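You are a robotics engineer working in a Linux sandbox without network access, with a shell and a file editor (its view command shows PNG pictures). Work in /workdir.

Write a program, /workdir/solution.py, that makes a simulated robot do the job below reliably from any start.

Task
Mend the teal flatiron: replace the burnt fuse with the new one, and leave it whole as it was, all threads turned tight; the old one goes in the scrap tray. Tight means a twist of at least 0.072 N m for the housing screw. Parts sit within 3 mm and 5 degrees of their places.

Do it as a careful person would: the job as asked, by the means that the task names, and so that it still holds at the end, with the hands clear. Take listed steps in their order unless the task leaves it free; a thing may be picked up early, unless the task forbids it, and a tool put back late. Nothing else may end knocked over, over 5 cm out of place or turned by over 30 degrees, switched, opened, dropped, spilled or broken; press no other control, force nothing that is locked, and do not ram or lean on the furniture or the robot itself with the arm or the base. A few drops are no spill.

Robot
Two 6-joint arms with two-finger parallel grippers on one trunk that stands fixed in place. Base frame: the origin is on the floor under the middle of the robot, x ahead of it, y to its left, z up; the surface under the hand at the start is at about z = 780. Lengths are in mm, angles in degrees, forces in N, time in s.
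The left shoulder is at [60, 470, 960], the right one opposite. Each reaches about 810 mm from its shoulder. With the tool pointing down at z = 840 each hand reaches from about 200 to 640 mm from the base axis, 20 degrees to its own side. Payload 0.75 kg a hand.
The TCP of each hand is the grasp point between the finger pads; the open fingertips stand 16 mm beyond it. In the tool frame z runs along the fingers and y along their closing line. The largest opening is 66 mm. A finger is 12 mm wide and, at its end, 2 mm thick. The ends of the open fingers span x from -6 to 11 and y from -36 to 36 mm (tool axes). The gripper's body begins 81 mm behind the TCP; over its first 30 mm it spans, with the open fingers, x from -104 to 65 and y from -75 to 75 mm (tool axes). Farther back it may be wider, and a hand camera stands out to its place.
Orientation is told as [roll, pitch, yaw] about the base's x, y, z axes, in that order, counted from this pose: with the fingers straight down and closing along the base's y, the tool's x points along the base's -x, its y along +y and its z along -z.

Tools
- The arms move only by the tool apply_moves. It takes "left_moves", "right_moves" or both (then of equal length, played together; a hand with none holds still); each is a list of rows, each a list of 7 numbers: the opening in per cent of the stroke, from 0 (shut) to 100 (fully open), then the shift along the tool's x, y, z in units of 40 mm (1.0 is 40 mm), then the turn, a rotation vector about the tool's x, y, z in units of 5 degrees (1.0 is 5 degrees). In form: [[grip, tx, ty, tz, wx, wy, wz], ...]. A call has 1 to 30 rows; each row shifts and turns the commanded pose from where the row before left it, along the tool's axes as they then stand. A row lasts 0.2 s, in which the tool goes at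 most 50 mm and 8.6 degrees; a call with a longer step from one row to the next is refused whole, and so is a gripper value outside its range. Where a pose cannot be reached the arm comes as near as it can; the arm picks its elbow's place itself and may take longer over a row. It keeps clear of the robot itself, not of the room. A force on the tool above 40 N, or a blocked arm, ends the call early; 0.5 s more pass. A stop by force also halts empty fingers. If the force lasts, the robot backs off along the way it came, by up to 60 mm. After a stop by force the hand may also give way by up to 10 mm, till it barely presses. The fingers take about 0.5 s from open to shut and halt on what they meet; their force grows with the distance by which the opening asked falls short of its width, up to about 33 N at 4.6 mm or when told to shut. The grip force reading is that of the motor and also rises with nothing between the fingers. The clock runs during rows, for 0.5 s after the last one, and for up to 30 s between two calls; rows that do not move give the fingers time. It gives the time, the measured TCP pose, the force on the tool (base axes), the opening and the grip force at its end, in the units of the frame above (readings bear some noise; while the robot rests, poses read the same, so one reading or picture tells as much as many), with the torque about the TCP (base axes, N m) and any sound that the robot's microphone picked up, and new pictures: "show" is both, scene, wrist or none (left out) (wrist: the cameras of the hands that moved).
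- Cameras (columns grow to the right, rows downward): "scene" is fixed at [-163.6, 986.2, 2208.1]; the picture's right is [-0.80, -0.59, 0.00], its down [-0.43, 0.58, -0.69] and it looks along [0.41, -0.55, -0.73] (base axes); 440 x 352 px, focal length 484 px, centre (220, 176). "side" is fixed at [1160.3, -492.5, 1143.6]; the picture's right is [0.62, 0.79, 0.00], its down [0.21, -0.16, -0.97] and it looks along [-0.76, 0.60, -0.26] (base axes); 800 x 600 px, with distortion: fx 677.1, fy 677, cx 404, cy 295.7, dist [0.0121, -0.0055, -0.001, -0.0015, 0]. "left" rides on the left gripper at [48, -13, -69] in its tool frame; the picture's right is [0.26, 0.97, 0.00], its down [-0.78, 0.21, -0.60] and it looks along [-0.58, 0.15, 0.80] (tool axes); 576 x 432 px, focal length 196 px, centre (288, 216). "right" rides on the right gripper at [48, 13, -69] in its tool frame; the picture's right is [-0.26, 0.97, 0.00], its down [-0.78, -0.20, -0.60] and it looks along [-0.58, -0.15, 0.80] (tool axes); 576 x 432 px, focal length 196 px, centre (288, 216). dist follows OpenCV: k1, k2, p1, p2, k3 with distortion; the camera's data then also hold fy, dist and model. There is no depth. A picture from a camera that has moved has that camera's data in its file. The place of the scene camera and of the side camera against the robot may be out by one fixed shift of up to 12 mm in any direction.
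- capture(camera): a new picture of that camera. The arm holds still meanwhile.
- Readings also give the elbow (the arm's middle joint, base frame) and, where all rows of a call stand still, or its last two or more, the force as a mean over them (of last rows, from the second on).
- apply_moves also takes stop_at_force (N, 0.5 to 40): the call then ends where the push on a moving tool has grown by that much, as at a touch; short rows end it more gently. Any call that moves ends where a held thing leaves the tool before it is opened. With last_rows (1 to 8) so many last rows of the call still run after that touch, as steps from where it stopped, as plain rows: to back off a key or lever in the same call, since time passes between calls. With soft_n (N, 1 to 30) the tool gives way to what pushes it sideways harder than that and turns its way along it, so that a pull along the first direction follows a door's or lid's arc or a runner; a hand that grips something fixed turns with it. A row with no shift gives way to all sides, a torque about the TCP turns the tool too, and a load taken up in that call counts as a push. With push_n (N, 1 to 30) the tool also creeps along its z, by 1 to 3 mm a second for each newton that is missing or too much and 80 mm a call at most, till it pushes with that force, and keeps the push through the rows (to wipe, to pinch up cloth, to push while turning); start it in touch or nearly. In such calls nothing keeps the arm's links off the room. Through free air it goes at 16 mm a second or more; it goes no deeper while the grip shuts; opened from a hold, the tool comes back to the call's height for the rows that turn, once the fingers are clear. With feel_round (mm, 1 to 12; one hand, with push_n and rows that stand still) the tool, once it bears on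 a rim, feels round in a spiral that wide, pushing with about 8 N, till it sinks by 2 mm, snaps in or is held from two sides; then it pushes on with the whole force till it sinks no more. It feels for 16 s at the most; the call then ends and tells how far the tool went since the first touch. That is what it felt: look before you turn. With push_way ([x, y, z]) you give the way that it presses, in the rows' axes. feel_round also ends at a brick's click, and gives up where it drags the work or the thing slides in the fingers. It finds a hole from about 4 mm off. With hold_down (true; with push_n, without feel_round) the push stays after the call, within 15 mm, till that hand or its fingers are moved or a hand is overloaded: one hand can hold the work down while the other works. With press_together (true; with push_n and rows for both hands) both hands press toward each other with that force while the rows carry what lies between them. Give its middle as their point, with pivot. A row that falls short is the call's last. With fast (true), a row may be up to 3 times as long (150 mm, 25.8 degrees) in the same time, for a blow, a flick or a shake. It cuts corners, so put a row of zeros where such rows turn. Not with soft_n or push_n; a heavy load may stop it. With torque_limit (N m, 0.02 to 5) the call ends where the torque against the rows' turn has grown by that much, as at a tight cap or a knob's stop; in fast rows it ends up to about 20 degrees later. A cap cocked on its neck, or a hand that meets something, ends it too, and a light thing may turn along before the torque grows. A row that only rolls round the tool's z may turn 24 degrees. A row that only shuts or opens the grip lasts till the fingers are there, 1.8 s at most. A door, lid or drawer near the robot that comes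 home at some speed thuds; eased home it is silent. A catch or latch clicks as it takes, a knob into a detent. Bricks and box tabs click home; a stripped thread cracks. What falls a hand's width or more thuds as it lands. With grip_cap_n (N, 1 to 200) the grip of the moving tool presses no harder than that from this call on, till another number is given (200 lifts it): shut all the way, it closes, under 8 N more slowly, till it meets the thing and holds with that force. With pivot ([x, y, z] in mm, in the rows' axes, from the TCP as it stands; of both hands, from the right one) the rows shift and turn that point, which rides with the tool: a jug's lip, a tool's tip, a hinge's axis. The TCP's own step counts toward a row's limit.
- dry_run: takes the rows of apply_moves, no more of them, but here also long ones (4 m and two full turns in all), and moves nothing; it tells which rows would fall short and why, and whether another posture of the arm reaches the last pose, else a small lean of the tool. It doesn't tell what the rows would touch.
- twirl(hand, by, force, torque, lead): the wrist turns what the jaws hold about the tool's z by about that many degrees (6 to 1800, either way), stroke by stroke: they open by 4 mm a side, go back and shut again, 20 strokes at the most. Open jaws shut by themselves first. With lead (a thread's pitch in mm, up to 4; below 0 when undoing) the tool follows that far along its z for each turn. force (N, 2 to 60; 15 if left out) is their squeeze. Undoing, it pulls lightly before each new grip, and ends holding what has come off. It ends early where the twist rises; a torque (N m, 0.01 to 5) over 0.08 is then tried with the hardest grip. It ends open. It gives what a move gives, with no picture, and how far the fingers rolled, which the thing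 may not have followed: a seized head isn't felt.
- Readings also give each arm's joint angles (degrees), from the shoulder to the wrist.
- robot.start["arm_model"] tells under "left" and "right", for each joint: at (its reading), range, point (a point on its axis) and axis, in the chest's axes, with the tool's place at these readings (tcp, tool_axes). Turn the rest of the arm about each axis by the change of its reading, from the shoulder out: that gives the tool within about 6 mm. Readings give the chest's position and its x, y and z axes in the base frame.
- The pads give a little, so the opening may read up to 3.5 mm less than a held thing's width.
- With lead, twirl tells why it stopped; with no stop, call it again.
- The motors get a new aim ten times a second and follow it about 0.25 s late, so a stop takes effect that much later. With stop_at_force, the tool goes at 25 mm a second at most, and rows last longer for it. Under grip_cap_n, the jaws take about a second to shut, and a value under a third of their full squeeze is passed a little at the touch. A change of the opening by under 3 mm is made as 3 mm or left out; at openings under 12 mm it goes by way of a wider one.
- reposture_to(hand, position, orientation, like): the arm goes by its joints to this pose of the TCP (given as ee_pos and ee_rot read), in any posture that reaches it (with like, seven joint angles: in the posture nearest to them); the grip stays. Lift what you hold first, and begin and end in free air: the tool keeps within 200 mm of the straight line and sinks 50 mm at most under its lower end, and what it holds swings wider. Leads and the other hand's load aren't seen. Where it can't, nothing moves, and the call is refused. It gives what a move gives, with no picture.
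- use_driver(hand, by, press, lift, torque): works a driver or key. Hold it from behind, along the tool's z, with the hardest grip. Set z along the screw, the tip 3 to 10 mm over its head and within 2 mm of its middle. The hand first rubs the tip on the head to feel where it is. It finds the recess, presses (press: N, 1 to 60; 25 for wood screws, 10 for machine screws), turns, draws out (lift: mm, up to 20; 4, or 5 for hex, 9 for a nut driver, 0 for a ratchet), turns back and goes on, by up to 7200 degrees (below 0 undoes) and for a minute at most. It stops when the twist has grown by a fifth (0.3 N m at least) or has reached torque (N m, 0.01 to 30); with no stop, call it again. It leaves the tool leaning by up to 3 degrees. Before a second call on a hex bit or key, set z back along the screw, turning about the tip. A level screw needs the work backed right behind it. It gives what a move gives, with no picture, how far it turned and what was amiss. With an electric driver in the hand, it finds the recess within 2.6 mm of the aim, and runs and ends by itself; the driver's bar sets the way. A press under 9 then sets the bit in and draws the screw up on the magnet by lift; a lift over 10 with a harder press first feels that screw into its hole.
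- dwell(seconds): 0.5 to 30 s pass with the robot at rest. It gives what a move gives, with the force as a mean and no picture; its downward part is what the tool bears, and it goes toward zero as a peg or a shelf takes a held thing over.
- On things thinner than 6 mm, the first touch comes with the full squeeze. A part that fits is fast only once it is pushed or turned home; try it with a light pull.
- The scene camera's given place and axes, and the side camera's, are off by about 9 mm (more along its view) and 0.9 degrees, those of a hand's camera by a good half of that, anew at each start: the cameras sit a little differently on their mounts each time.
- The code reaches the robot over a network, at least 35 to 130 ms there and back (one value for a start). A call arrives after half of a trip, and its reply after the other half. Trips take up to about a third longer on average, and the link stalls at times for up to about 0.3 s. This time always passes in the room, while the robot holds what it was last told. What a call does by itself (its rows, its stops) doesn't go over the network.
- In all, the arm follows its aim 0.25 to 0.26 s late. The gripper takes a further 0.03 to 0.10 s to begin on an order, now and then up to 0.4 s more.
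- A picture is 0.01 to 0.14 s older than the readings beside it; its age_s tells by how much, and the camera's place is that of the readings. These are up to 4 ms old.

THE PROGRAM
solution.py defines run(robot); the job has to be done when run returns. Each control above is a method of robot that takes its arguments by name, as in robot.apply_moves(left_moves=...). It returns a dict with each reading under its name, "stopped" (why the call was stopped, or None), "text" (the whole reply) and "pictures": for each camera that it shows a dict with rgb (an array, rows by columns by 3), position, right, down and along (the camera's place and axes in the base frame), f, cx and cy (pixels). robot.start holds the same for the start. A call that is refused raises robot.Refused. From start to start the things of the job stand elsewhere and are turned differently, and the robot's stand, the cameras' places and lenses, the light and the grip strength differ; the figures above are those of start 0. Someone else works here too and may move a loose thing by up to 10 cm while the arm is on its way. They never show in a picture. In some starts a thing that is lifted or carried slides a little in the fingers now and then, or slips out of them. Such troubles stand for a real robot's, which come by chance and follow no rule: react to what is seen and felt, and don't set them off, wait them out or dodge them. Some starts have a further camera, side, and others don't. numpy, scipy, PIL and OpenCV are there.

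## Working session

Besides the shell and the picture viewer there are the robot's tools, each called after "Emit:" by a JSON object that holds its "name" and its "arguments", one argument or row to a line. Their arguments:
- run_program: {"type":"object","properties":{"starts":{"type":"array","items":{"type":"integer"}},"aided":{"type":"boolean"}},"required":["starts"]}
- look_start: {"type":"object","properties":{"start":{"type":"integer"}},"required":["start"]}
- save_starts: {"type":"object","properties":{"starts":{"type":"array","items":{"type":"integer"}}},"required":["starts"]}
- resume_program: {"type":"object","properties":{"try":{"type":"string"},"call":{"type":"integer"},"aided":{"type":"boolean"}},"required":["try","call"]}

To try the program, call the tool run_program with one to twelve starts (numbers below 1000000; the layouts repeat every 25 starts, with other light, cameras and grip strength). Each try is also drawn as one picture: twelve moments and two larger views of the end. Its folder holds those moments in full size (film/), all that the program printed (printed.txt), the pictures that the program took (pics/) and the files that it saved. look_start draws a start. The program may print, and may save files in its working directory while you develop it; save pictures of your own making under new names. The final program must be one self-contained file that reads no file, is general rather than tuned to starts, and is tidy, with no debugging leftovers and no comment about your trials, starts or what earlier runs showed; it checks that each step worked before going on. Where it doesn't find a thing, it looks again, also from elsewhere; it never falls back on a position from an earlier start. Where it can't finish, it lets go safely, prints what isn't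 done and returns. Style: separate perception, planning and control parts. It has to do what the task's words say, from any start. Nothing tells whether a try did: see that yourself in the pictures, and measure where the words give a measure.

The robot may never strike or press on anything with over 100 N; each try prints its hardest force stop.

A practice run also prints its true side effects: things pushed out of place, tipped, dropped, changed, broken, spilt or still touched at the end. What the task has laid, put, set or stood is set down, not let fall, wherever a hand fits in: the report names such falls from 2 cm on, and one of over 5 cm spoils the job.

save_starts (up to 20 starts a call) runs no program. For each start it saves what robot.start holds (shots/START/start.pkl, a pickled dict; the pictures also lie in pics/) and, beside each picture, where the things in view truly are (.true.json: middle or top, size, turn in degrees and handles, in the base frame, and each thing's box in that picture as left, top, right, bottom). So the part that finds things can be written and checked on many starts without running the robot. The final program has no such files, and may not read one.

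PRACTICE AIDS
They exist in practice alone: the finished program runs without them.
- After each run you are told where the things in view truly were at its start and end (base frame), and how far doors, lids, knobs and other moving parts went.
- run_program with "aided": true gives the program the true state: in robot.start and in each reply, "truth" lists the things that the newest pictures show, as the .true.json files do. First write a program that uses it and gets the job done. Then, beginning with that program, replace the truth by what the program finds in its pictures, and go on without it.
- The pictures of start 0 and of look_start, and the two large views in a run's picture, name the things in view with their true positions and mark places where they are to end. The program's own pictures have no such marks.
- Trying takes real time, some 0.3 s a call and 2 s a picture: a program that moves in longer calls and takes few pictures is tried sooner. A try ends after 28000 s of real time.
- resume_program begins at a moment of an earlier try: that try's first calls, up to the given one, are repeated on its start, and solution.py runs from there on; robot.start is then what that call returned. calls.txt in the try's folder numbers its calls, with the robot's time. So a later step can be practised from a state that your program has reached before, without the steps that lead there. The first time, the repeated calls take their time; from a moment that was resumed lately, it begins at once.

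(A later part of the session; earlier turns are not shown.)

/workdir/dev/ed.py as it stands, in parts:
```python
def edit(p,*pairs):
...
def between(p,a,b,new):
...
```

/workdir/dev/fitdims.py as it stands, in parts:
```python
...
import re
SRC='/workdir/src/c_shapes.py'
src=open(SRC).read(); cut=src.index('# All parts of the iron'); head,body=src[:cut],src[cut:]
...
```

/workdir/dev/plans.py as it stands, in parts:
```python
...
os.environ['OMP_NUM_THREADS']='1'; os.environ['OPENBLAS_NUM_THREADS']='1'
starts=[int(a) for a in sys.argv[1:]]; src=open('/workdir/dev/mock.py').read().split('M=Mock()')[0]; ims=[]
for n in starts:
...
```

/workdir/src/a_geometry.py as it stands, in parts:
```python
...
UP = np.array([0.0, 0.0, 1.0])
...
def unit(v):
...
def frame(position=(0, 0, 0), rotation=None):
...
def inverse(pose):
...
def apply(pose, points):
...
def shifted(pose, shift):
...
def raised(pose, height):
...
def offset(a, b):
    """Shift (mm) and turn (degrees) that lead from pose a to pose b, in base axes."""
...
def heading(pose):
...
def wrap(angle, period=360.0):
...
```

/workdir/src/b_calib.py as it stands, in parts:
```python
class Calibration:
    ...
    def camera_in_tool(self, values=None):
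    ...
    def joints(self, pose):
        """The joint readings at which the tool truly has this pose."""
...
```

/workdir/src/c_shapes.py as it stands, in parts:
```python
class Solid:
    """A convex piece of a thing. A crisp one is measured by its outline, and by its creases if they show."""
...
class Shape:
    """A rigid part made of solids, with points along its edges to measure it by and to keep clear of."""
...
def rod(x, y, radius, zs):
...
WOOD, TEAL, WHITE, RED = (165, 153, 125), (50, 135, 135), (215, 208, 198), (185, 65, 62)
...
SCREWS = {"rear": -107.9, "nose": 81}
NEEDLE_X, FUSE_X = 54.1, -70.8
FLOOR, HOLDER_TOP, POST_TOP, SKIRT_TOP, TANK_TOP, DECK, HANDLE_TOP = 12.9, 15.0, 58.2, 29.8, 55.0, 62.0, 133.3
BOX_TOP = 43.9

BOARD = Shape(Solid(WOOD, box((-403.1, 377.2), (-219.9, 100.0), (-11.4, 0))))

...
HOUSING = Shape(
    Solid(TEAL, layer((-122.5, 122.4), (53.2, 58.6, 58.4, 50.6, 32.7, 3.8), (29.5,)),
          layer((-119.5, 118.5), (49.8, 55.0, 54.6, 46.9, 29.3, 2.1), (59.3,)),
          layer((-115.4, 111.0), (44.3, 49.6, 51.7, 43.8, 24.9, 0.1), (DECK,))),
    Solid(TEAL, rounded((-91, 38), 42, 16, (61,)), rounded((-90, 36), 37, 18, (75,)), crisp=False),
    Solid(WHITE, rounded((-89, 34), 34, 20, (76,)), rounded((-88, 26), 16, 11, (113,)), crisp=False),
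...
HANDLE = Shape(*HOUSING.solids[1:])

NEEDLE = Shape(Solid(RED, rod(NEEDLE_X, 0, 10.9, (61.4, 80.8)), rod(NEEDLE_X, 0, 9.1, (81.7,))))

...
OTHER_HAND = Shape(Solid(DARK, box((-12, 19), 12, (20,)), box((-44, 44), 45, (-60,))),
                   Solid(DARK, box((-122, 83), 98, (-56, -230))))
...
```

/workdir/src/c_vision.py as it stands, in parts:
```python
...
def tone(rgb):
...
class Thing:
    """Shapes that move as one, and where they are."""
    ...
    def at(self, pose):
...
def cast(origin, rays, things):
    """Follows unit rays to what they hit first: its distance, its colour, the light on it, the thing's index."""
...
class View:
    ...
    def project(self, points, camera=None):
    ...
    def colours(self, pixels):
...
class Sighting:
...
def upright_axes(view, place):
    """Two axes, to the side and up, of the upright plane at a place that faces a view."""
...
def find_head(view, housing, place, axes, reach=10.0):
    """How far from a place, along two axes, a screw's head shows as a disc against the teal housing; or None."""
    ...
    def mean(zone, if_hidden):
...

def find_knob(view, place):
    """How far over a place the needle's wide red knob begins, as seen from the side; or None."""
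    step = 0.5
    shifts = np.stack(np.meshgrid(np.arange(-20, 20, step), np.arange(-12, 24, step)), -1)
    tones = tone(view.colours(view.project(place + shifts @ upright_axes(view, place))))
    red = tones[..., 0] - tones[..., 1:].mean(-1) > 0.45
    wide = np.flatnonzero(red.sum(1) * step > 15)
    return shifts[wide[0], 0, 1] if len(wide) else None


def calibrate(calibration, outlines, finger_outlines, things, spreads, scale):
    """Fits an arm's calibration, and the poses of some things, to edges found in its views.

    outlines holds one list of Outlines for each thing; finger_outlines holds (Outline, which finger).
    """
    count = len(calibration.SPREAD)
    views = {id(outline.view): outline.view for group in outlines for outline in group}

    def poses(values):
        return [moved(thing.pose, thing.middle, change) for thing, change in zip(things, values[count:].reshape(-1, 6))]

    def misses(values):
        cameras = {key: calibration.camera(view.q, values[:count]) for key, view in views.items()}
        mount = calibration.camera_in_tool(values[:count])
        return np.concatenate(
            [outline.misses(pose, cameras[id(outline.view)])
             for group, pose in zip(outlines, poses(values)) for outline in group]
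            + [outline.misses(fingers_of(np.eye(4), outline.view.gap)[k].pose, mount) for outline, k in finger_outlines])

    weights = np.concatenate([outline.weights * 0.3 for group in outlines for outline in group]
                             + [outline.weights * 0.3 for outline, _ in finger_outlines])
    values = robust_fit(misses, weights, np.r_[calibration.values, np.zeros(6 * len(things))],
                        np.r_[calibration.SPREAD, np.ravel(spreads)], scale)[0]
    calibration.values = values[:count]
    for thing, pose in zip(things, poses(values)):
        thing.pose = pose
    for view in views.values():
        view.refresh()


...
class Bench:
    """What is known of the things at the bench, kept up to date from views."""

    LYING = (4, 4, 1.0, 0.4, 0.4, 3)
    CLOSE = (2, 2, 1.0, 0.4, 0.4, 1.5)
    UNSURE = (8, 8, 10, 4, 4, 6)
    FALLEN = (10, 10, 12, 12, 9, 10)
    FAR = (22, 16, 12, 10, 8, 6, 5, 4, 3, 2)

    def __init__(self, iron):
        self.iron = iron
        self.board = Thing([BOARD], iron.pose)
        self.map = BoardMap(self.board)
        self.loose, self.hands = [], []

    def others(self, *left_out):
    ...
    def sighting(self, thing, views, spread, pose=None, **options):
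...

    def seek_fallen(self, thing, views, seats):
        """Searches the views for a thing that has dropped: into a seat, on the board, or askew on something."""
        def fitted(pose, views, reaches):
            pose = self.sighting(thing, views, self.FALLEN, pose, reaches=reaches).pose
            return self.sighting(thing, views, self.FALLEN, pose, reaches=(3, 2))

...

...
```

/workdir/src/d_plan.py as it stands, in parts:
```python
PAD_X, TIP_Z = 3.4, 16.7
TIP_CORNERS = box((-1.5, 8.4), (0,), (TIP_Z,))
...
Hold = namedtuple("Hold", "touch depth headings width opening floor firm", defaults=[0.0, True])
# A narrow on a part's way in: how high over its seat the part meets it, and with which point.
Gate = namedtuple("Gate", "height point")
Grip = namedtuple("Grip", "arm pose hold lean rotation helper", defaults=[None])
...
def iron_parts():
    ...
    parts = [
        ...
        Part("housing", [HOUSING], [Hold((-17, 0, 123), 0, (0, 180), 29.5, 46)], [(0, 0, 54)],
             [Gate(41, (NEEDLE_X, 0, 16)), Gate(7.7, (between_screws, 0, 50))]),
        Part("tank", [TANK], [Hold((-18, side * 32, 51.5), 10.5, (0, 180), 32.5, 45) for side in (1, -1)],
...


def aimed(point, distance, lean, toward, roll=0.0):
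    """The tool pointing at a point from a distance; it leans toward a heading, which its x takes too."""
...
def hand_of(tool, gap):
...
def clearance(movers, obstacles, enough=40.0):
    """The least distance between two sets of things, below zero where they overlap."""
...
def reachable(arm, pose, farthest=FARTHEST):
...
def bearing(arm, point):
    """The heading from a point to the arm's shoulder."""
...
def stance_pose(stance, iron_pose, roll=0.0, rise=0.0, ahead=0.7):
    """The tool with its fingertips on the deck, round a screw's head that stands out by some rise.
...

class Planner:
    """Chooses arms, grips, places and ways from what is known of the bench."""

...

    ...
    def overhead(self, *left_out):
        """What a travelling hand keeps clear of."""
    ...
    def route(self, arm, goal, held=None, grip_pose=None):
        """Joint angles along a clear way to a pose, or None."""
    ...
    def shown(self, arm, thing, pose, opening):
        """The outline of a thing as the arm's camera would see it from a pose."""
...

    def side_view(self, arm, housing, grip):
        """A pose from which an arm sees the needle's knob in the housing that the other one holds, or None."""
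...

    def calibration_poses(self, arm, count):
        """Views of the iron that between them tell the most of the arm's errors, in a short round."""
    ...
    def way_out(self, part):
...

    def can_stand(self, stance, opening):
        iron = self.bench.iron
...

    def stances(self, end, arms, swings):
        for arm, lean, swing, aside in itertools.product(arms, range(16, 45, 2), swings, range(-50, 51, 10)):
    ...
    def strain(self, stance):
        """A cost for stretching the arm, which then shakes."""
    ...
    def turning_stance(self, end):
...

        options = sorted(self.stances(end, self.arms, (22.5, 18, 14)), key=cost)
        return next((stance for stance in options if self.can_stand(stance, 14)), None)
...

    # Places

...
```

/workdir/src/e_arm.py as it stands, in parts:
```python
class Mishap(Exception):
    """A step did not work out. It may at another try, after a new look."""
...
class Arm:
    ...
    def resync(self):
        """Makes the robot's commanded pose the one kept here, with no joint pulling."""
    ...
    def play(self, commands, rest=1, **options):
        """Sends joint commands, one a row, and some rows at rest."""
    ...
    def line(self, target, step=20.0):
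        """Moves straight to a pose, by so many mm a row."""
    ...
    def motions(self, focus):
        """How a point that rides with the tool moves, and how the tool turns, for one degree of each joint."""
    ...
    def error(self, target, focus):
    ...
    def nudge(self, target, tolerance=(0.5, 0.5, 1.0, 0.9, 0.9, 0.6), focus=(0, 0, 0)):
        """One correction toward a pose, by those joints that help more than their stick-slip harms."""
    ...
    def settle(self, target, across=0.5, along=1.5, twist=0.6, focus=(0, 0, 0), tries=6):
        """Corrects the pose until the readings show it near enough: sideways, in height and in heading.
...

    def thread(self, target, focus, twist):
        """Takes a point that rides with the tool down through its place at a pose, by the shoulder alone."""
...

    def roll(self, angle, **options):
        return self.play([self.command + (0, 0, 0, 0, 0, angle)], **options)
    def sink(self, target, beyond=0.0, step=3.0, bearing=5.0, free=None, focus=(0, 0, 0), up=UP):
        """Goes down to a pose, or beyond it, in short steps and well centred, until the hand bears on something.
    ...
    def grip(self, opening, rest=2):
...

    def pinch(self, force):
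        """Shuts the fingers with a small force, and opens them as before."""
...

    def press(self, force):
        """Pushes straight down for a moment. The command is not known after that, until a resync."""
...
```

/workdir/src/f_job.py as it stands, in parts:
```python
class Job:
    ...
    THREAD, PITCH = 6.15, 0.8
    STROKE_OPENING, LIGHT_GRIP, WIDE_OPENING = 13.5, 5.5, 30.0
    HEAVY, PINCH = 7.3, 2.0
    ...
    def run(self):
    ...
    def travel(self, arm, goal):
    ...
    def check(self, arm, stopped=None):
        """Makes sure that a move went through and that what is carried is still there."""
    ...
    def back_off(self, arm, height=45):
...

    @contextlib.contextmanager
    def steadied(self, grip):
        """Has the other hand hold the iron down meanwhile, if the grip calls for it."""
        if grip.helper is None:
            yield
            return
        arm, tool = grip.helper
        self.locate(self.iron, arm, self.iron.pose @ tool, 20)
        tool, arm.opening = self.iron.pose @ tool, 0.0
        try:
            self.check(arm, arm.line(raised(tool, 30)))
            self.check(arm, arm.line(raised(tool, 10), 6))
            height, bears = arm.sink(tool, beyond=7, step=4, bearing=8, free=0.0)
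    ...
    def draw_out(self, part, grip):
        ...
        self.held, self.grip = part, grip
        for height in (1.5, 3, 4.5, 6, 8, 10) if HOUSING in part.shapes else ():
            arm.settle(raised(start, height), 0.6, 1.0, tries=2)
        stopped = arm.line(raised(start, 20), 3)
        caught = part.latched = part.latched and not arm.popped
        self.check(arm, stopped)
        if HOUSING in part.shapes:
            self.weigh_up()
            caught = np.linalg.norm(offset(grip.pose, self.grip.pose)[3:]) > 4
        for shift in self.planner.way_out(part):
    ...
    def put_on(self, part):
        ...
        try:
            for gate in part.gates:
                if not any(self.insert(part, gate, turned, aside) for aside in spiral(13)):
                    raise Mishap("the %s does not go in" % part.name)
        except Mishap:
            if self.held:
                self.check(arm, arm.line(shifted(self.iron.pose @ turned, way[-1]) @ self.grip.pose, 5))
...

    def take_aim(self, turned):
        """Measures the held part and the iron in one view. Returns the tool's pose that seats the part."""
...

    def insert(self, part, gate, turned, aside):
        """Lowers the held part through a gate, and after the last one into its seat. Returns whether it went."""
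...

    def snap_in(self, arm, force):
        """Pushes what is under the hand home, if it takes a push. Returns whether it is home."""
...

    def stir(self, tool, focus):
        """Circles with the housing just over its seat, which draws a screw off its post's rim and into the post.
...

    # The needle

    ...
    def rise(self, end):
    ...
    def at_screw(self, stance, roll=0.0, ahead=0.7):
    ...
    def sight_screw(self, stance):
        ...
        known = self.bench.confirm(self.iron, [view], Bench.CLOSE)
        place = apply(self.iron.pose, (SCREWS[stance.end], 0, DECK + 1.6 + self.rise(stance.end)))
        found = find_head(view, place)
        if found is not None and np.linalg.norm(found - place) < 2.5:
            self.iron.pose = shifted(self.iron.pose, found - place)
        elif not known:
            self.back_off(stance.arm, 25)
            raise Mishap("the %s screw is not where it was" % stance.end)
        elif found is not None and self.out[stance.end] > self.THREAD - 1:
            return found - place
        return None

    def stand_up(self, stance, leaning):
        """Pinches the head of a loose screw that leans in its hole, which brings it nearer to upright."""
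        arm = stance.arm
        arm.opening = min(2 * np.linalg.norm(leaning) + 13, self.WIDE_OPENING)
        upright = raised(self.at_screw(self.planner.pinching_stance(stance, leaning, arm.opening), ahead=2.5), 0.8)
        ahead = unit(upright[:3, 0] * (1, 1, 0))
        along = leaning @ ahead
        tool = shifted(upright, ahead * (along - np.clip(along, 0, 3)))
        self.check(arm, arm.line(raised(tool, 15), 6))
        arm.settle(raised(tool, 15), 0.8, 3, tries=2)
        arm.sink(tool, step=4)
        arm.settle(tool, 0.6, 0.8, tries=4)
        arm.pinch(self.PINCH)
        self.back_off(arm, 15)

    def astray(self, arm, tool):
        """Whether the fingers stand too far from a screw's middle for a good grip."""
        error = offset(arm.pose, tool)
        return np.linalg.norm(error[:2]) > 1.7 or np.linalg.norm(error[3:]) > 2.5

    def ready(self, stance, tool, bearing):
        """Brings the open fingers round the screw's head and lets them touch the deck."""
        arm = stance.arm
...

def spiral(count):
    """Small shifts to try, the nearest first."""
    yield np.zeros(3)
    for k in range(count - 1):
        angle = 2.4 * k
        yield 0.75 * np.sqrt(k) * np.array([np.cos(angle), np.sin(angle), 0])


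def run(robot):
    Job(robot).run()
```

View /workdir/v/m.png

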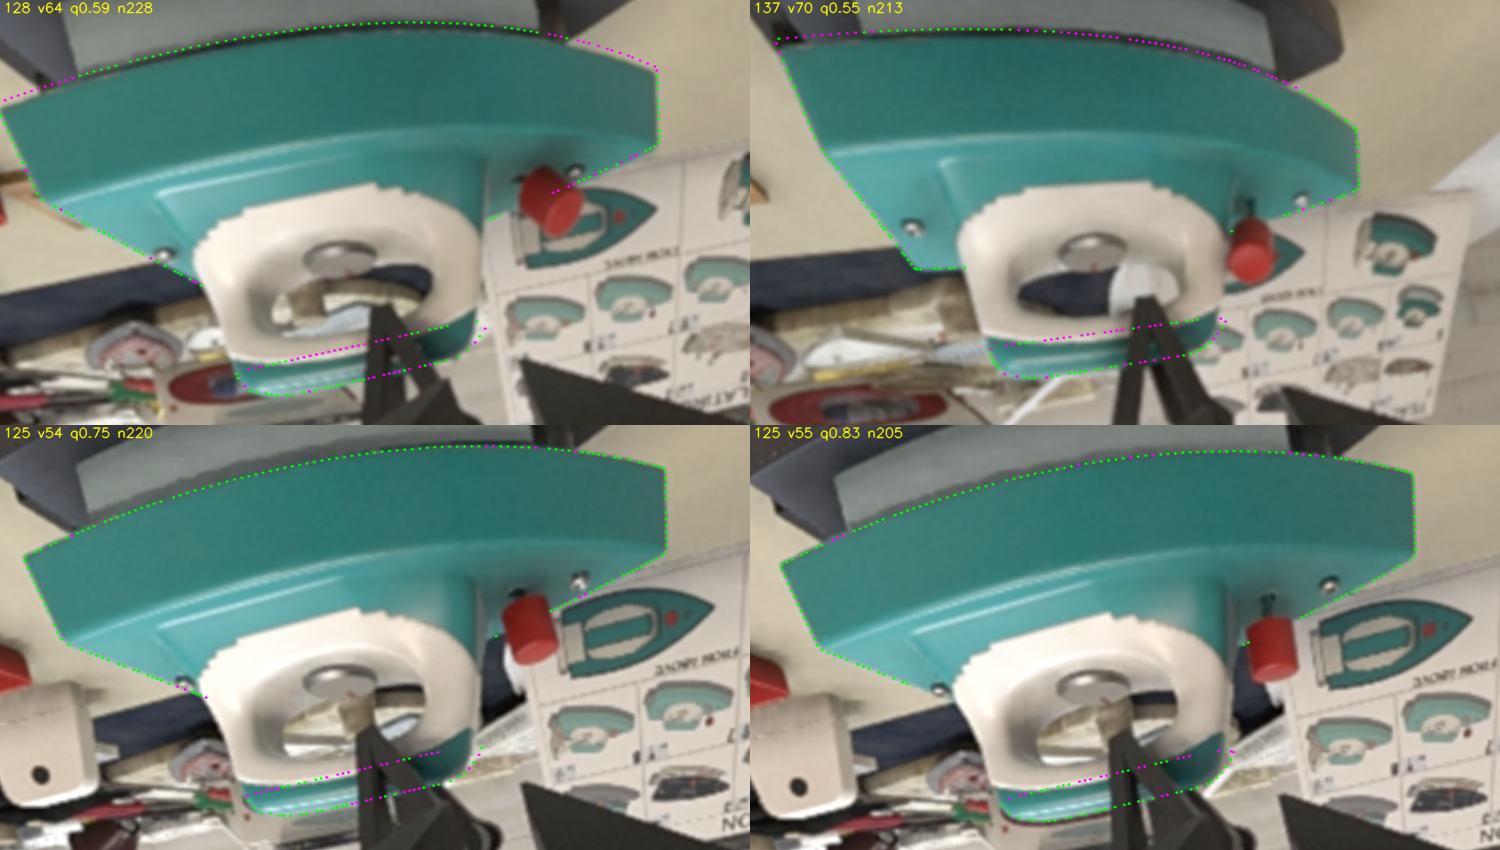

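```bash
cd /workdir && cat > /tmp/p2.py <<'E'
import sys; sys.path.insert(0,'/workdir/dev')
from ed import *
V='/workdir/src/c_vision.py'; P='/workdir/src/d_plan.py'; A='/workdir/src/e_arm.py'; J='/workdir/src/f_job.py'
between(V,'def find_knob(','def calibrate(','''def find_knob(view, housing):
    """How high the needle's wide red knob stands over the housing's deck, as seen from the side; or None."""
    step = 0.5
    place = apply(housing.pose, (NEEDLE_X, 0, DECK))
    place += KNOB_RADIUS * unit((view.eye - place) * (1, 1, 0))
    shifts = np.stack(np.meshgrid(np.arange(-20, 20, step), np.arange(-8, 40, step)), -1)
    tones = tone(view.colours(view.project(place + shifts @ upright_axes(view, place))))
    red = tones[..., 0] - tones[..., 1:].mean(-1) > 0.45
    runs, count = ndimage.label(red.sum(1) * step > 14)
    return shifts[runs == np.bincount(runs)[1:].argmax() + 1][0, 0, 1] if count else None


''')
edit('/workdir/src/c_shapes.py',('NEEDLE = Shape(Solid(RED, rod(NEEDLE_X, 0, 10.9, (61.4, 80.8))','KNOB_RADIUS = 10.9\nNEEDLE = Shape(Solid(RED, rod(NEEDLE_X, 0, KNOB_RADIUS, (61.4, 80.8))'),
     ('BOX_TOP = 43.9\n','BOX_TOP = 43.9\nHEAD_MIDDLE, FREE_SCREW = 1.6, 5.0\n'))
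edit(V,('''    FAR = (22,''','''    BESIDE = (2, 1.5, 2.5, 0.25, 0.7, 0.4)
    FAR = (22,'''),
('''    def seek_fallen(self''','''    def seen_beside(self, thing, view):
        """A thing as the free hand's view from the side shows it, or None."""
        seen = self.sighting(thing, [view], self.BESIDE, reaches=(6, 4, 3, 2, 2))
        return thing.at(seen.pose) if seen.quality > 0.45 and seen.count > 40 else None

    def screw_lift(self, housing, view, x):
        """How high the held housing is over its seat at a screw, and by how much the screw's head stands higher
        than if its tip were in the post. None if a view from the side does not tell.
        """
        housing, iron = self.seen_beside(housing, view), self.seen_beside(self.iron, view)
        if housing and iron:
            height = apply(inverse(iron.pose) @ housing.pose, (x, 0, DECK))[2] - DECK
            place = apply(housing.pose, (x, 0, DECK + HEAD_MIDDLE + max(FREE_SCREW - height, 0)))
            shift = find_head(view, housing, place, upright_axes(view, place), 7.0)
            if shift is not None:
                return height, max(shift[1], abs(shift[0]) - 1.5)
        return None

    def seek_fallen(self'''))

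edit(P,('''# A narrow on a part's way in: how high over its seat the part meets it, and with which point.
Gate = namedtuple("Gate", "height point")''','''# A narrow on a part's way in: how high over its seat the part meets it, with which point, how far to go
# through it at first and how widely to feel round for it.
Gate = namedtuple("Gate", "height point through play", defaults=[3.0, 0.75])'''),
('Gate(7.7, (between_screws, 0, 50))','Gate(8, (between_screws, 0, 50), 0.7, 0.45)'),
('''class Planner:
''','''def cradle_pose(stance, iron_pose, roll, opening):
    """The tool with its open fingertips on the deck, and the middle of its pads over a screw's hole."""
    tool = aimed((0, 0, 0), 0, stance.lean, stance.toward, 180 + roll)
    lowest = apply(tool, TIP_CORNERS)[:, 2].min() - abs(tool[2, 1]) * opening / 2
    head = apply(tool, (PAD_X, 0, (lowest + 7 - PAD_X * tool[2, 0]) / tool[2, 2]))
    return iron_pose @ shifted(tool, (SCREWS[stance.end] - head[0], -head[1], DECK - lowest))


class Planner:
'''))
between(P,'    def side_view(','    def calibration_poses(','''    def side_view(self, arm, housing, grip, x):
        """A pose from which an arm sees a spot on the deck of the housing that the other one holds, or None."""
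        point, mount = apply(housing.pose, (x, 0, DECK + 3)), arm.calibration.camera_in_tool()[:3, 3]
        facing = bearing(arm, point)
        abreast = facing + wrap(heading(housing.pose) + 90 - facing, 180)
        rises = (-40, 0, 45)
        busy = [Thing([OTHER_HAND], raised(grip.arm.pose, rise)) for rise in rises]
        things = self.overhead() + [housing.at(raised(housing.pose, rise)) for rise in rises]
        screens = [Thing([HANDLE] + [NEEDLE] * (x != NEEDLE_X), housing.pose)] + hand_of(grip.arm.pose, grip.hold.width)
        options = itertools.product((140, 165, 195, 230, 280, 350), range(-60, 61, 10))
        for distance, aside in sorted(options, key=lambda option: option[0] + 1.5 * abs(option[1])):
            eye = aimed(point, distance, 65, abreast + aside)[:3, 3]
            spots = point + np.outer((-10, 0, 10), unit(np.cross(UP, eye - point)))
            if (cast(eye, unit(spots - eye), screens)[0] < distance).any():
                continue
            for turned, lean in itertools.product((0, 20, 38), (45, 35, 57)):
                toward = abreast + aside + np.clip(wrap(facing - abreast - aside), -turned, turned)
                pose = aimed(eye, 0, lean, toward) @ frame(-mount)
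                hand = hand_of(pose, arm.STROKE)
                if (reachable(arm, pose, 585) and (cast(eye, unit(spots - eye), hand[:2])[3] < 0).all()
                        and clearance(hand, busy, 15) > 12 and clearance(hand, things, 30) > 25
                        and len(self.shown(arm, self.bench.iron, pose, arm.STROKE).points) > 60):
                    return pose
        return None

''')
between(P,'    def can_stand(','    def stances(','''    def can_stand(self, arm, poses, opening):
        iron = self.bench.iron
        obstacles = self.obstacles(iron) + [Thing([HANDLE, NEEDLE], iron.pose)]
        return all(reachable(arm, raised(pose, 15)) and clearance(hand_of(pose, opening), obstacles, 10) > 4.3
                   for pose in poses)

''')
between(P,'''        options = sorted(self.stances(end, self.arms, (22.5, 18, 14)), key=cost)''','    # Places','''        for stance in sorted(self.stances(end, self.arms, (22.5, 18, 14)), key=cost):
            poses = [stance_pose(stance, self.bench.iron.pose, side * stance.swing) for side in (1, -1, 0)]
            if self.can_stand(stance.arm, poses, 14):
                return stance
        return None

    def cradle(self, start, shifts, opening):
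        """A pose at a screw from which to lead its head through some shifts, closing across its lean; or None."""
        axis, options = unit(shifts[0] + 8 * UP), []
        for stance in self.stances(start.end, [start.arm], (0,)):
            cost = stance.lean + self.strain(stance)
            for roll in (0, 22, -22, 45, -45):
                pose = cradle_pose(stance, self.bench.iron.pose, roll, opening)
                options.append((cost + 0.2 * abs(roll) + 120 * abs(pose[:3, 1] @ axis), pose))
        for _, pose in sorted(options, key=lambda option: option[0]):
            if self.can_stand(start.arm, [shifted(pose, shift) for shift in shifts], opening):
                return pose
        return None

''')

between(A,'    def thread(','    def roll(','''    def thread(self, target, focus, twist, through):
        """Takes a point that rides with the tool down to its place at a pose, and a little through it."""
        q = self.calibration.joints(target)
        q[1] += 4 / self.motions(focus)[2, 1]
        self.settle(self.calibration.tool(q), 0.3, 1.0, twist, focus, 12)
        return self.creep(focus, through - self.error(target, focus)[2])

    def creep(self, focus, drop):
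        """Lowers a point that rides with the tool by the shoulder alone, in steps that hardly overshoot."""
        command, goal, urge = self.idle, apply(self.pose, focus)[2] - drop, -2.5
        for _ in range(14):
            height = apply(self.pose, focus)[2]
            if height < goal or self.force[2] > 6:
                break
            command[1] = self.q[1] + self.LEADS[0, 1] - (height - goal + urge) / self.motions(focus)[2, 1]
            stopped = self.play([command])
            if stopped:
                return stopped
            urge += 0.5 * (height - apply(self.pose, focus)[2] < 0.3)
        return None

    def glide(self, target):
        """Moves sideways to a pose in short steps, none of them upward."""
        for _ in range(14):
            gap = offset(target, self.pose)
            left = np.linalg.norm(gap[:2])
            if left < 0.9:
                break
            self.nudge(shifted(target, np.r_[gap[:2] * max(1 - 2.5 / left, 0), min(gap[2], 0)]))

''')
between(A,'    def pinch(','    def press(','''    @contextlib.contextmanager
    def pinching(self, force):
        """Keeps the fingers shut with a small force meanwhile."""
        opening, self.opening = self.opening, 0.0
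        self.play([], 10, grip_cap_n=force)
        try:
            yield
        finally:
            self.grip(opening, 4)
            self.play([], 1, grip_cap_n=200)

''')

edit(J,('STROKE_OPENING, LIGHT_GRIP, WIDE_OPENING = 13.5, 5.5, 30.0','STROKE_OPENING, LIGHT_GRIP, CRADLE_OPENING, WIDE_OPENING = 13.5, 5.5, 18.0, 30.0'),
('''        try:
            for gate in part.gates:
                if not any(self.insert(part, gate, turned, aside) for aside in spiral(13)):
                    raise Mishap("the %s does not go in" % part.name)
        except Mishap:''','''        try:
            self.fit(part, turned)
        except Mishap:'''),
('''    def take_aim(self, turned):''','''    def fit(self, part, turned):
        """Takes the held part through its gates and into its seat. It feels round for them, with a new aim from
        above after every few tries. At the very last try, screws that miss their posts are left for later.
        """
        arm = self.grip.arm
        for first in range(0, 16, 4):
            tries = [np.zeros(3)] + spiral(12)[first:first + 4]
            if all(any(self.insert(part, gate, turned, aside * gate.play, len(tries) > 1) for aside in tries)
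                   for gate in part.gates):
                return
            top = shifted(self.iron.pose @ turned, self.planner.way_out(part)[-1] + (0, 0, 6))
            self.check(arm, arm.line(top @ self.grip.pose, 5))
        raise Mishap("the %s does not go in" % part.name)

    def take_aim(self, turned):'''))
between(J,'    def insert(self','    def snap_in(','''    def insert(self, part, gate, turned, aside, watched):
        """Lowers the held part through a gate, and after the last one into its seat. Returns whether it went."""
        arm, housing = self.grip.arm, HOUSING in part.shapes
        tool = shifted(self.take_aim(turned), aside)
        focus = apply(inverse(self.grip.pose), gate.point)
        if arm.pose[2, 3] - tool[2, 3] > gate.height + 9:
            self.check(arm, arm.line(raised(tool, gate.height + 8), 4))
        self.check(arm, arm.thread(raised(tool, gate.height), focus, np.clip(70 / part.size, 0.25, 0.8), gate.through))
        arm.sounds = ""
        if gate is not part.gates[-1]:
            went = not arm.sink(raised(tool, gate.height - 9), focus=focus)[1] and self.needle_enters()
        elif housing and watched and not self.screws_enter():
            went = False
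        else:
            height, bears = arm.sink(tool, beyond=4.0, bearing=6, focus=focus)
            self.check(arm)
            went = height < 3.5 and bears and self.snap_in(arm, part.snap)
        if not went:
            arm.resync()
            if housing:
                arm.rise(tool, gate.height + 2)
            self.check(arm, arm.line(raised(tool, gate.height + 9), 4))
        return went

''')
between(J,'    def stir(self','    # The needle','''    def watch(self, x):
        """The free hand's view from the side of a spot on the held housing's deck, or None if it gets none."""
        self.check(self.grip.arm)
        other = next(arm for arm in self.arms if arm is not self.grip.arm)
        other.opening = other.STROKE
        pose = self.planner.side_view(other, self.held, self.grip, x)
        if pose is None or self.planner.route(other, pose) is None:
            return None
        if other not in self.at_work:
            self.at_work.append(other)
        if np.linalg.norm(offset(other.pose, pose)) > 12:
            self.travel(other, pose)
        return other.view()

    def needle_enters(self):
        """Whether the needle has gone down with the housing, rather than been left standing on the tank."""
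        view = self.watch(NEEDLE_X)
        housing = view and self.bench.seen_beside(self.held, view)
        lift = housing and find_knob(view, housing)
        return lift is None or lift < 4

    def screws_enter(self):
        """Whether both screws have found their posts.

        The housing is lowered just so far that their heads show it. Any lower, a screw that missed would topple
        and wedge in its hole.
        """
        arm, waiting = self.grip.arm, list(SCREWS.values())
        for _ in range(4):
            heights = {}
            for x in waiting:
                view = self.watch(x)
                height, lift = view and self.bench.screw_lift(self.held, view, x) or (0, 0)
                if lift > 1.3:
                    return False
                if height > 5.8:
                    heights[x] = height
            if not heights:
                break
            waiting = sorted(heights, key=heights.get)
            lowest = apply(inverse(self.grip.pose), (waiting[0], 0, DECK))
            self.check(arm, arm.creep(lowest, heights[waiting[0]] - 5.6))
        return True

''')
edit(J,('''        for height in (1.5, 3, 4.5, 6, 8, 10) if HOUSING in part.shapes else ():
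            arm.settle(raised(start, height), 0.6, 1.0, tries=2)
''','''        if HOUSING in part.shapes:
            arm.rise(start, 10)
'''),
('''        place = apply(self.iron.pose, (SCREWS[stance.end], 0, DECK + 1.6 + self.rise(stance.end)))
        found = find_head(view, place)
        if found is not None and np.linalg.norm(found - place) < 2.5:
            self.iron.pose = shifted(self.iron.pose, found - place)
''','''        place = apply(self.iron.pose, (SCREWS[stance.end], 0, DECK + HEAD_MIDDLE + self.rise(stance.end)))
        shift = find_head(view, Thing([HOUSING], self.iron.pose), place, np.eye(3)[:2])
        if shift is not None and np.linalg.norm(shift) < 2.5:
            self.iron.pose = shifted(self.iron.pose, (*shift, 0))
'''),
('''        elif found is not None and self.out[stance.end] > self.THREAD - 1:
            return found - place
''','''        elif shift is not None and self.out[stance.end] > self.THREAD - 1:
            return np.r_[shift, 0]
'''))
between(J,'    def stand_up(self','    def astray(','''    def stand_up(self, stance, leaning):
        """Pinches the head of a loose screw that leans in its hole and leads it over the hole.

        A screw that leans far has its tip on the post's rim. Its head is led on, which levers the tip off the rim.
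        """
        arm = stance.arm
        past = -unit(leaning) * np.clip(np.linalg.norm(leaning) - 3.3, 0.8, 4.5)
        tool = self.planner.cradle(stance, [leaning, past], self.CRADLE_OPENING)
        if tool is None:
            self.back_off(arm, 25)
            raise Mishap("the fingers have no room at the %s screw" % stance.end)
        arm.opening = self.CRADLE_OPENING
        self.travel(arm, raised(shifted(tool, leaning), 14))
        self.ready(stance, shifted(tool, leaning), 3)
        arm.resync()
        tool = raised(tool, arm.pose[2, 3] - tool[2, 3])
        with arm.pinching(self.PINCH):
            arm.glide(shifted(tool, past))
        self.back_off(arm, 16)
        self.travel(arm, raised(self.at_screw(stance), 16))

''')
between(J,'def spiral(count):','def run(robot):','''def spiral(count):
    """Small shifts to try, the nearest first."""
    return [np.sqrt(k) * np.array([np.cos(2.4 * k), np.sin(2.4 * k), 0]) for k in range(count)]


''')
edit(A,('''    def glide(self, target):''','''    def rise(self, start, height):
        """Goes up to a height over a pose in short steps, well centred."""
        for level in np.arange(height, self.pose[2, 3] - start[2, 3] + 0.5, -1.7)[::-1]:
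            self.settle(raised(start, level), 0.6, 1.0, tries=2)

    def glide(self, target):'''))
E
python3 /tmp/p2.py && cat dev/allplans.sh dev/build.sh && grep -n "WATCH" -B8 -A3 dev/plans.py | head -50
```

```text
cd /workdir; (timeout 550 python3 dev/plans.py 0 1 2 3 4 5 8 > /tmp/p1 2>&1 &  timeout 550 python3 dev/plans.py 10 12 16 17 22 23 > /tmp/p2 2>&1; wait); cat /tmp/p1 /tmp/p2
#!/bin/bash
# build.sh [extra dev files...]: solution.py = src/*.py + extras
cd /workdir; cat src/*.py "$@" > solution.py; python3 -m py_compile solution.py && wc -l solution.py
22-            J.iron.shapes=[LOOSE_NEEDLE if s is NEEDLE else s for s in J.iron.shapes if s not in HEADS.values()]; housing.shapes=[HOUSING,LOOSE_NEEDLE]
23-            for e in SCREWS: s=Pn.turning_stance(e); out.append(e+' '+(s and '%s l%d t%d s%.0f%s'%(s.arm.side[0].upper(),s.lean,s.toward,s.swing,V(s.arm,stance_pose(s,J.iron.pose),28)) or 'NONE'))
24-        m=Pn.parking(seq[k:],[old,new])
25-        if not m: out.append(part.name+' NONE'); break
26-        out.append(part.name[:4]+' '+G(m.grip)+H(part,m.grip)); off(part)
27-        if part is housing:
28-            part.pose=raised(J.iron.pose,39); a=m.grip.arm; q0=a.q; a.q=a.calibration.joints(part.pose@m.grip.pose); o=next(x for x in J.arms if x is not a); o.q=o.calibration.joints(rest_pose(o)); o.doubt=0
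29-            p=Pn.side_view(o,part,m.grip); pt=apply(part.pose,(NEEDLE_X,0,DECK))
30:            out.append('WATCH '+('NONE' if p is None else 'd%.0f hd%.0f wr%s %s'%(np.linalg.norm(p[:3,3]-pt),heading(p),apply(p,(0,0,-200)).round(),'' if Pn.route(o,p) is not None else 'NOROUTE'))); a.q=q0
31-        part.pose=m.pose
32-    else:
33-        floor=J.tray.pose[2,3]+TRAY_FLOOR
```

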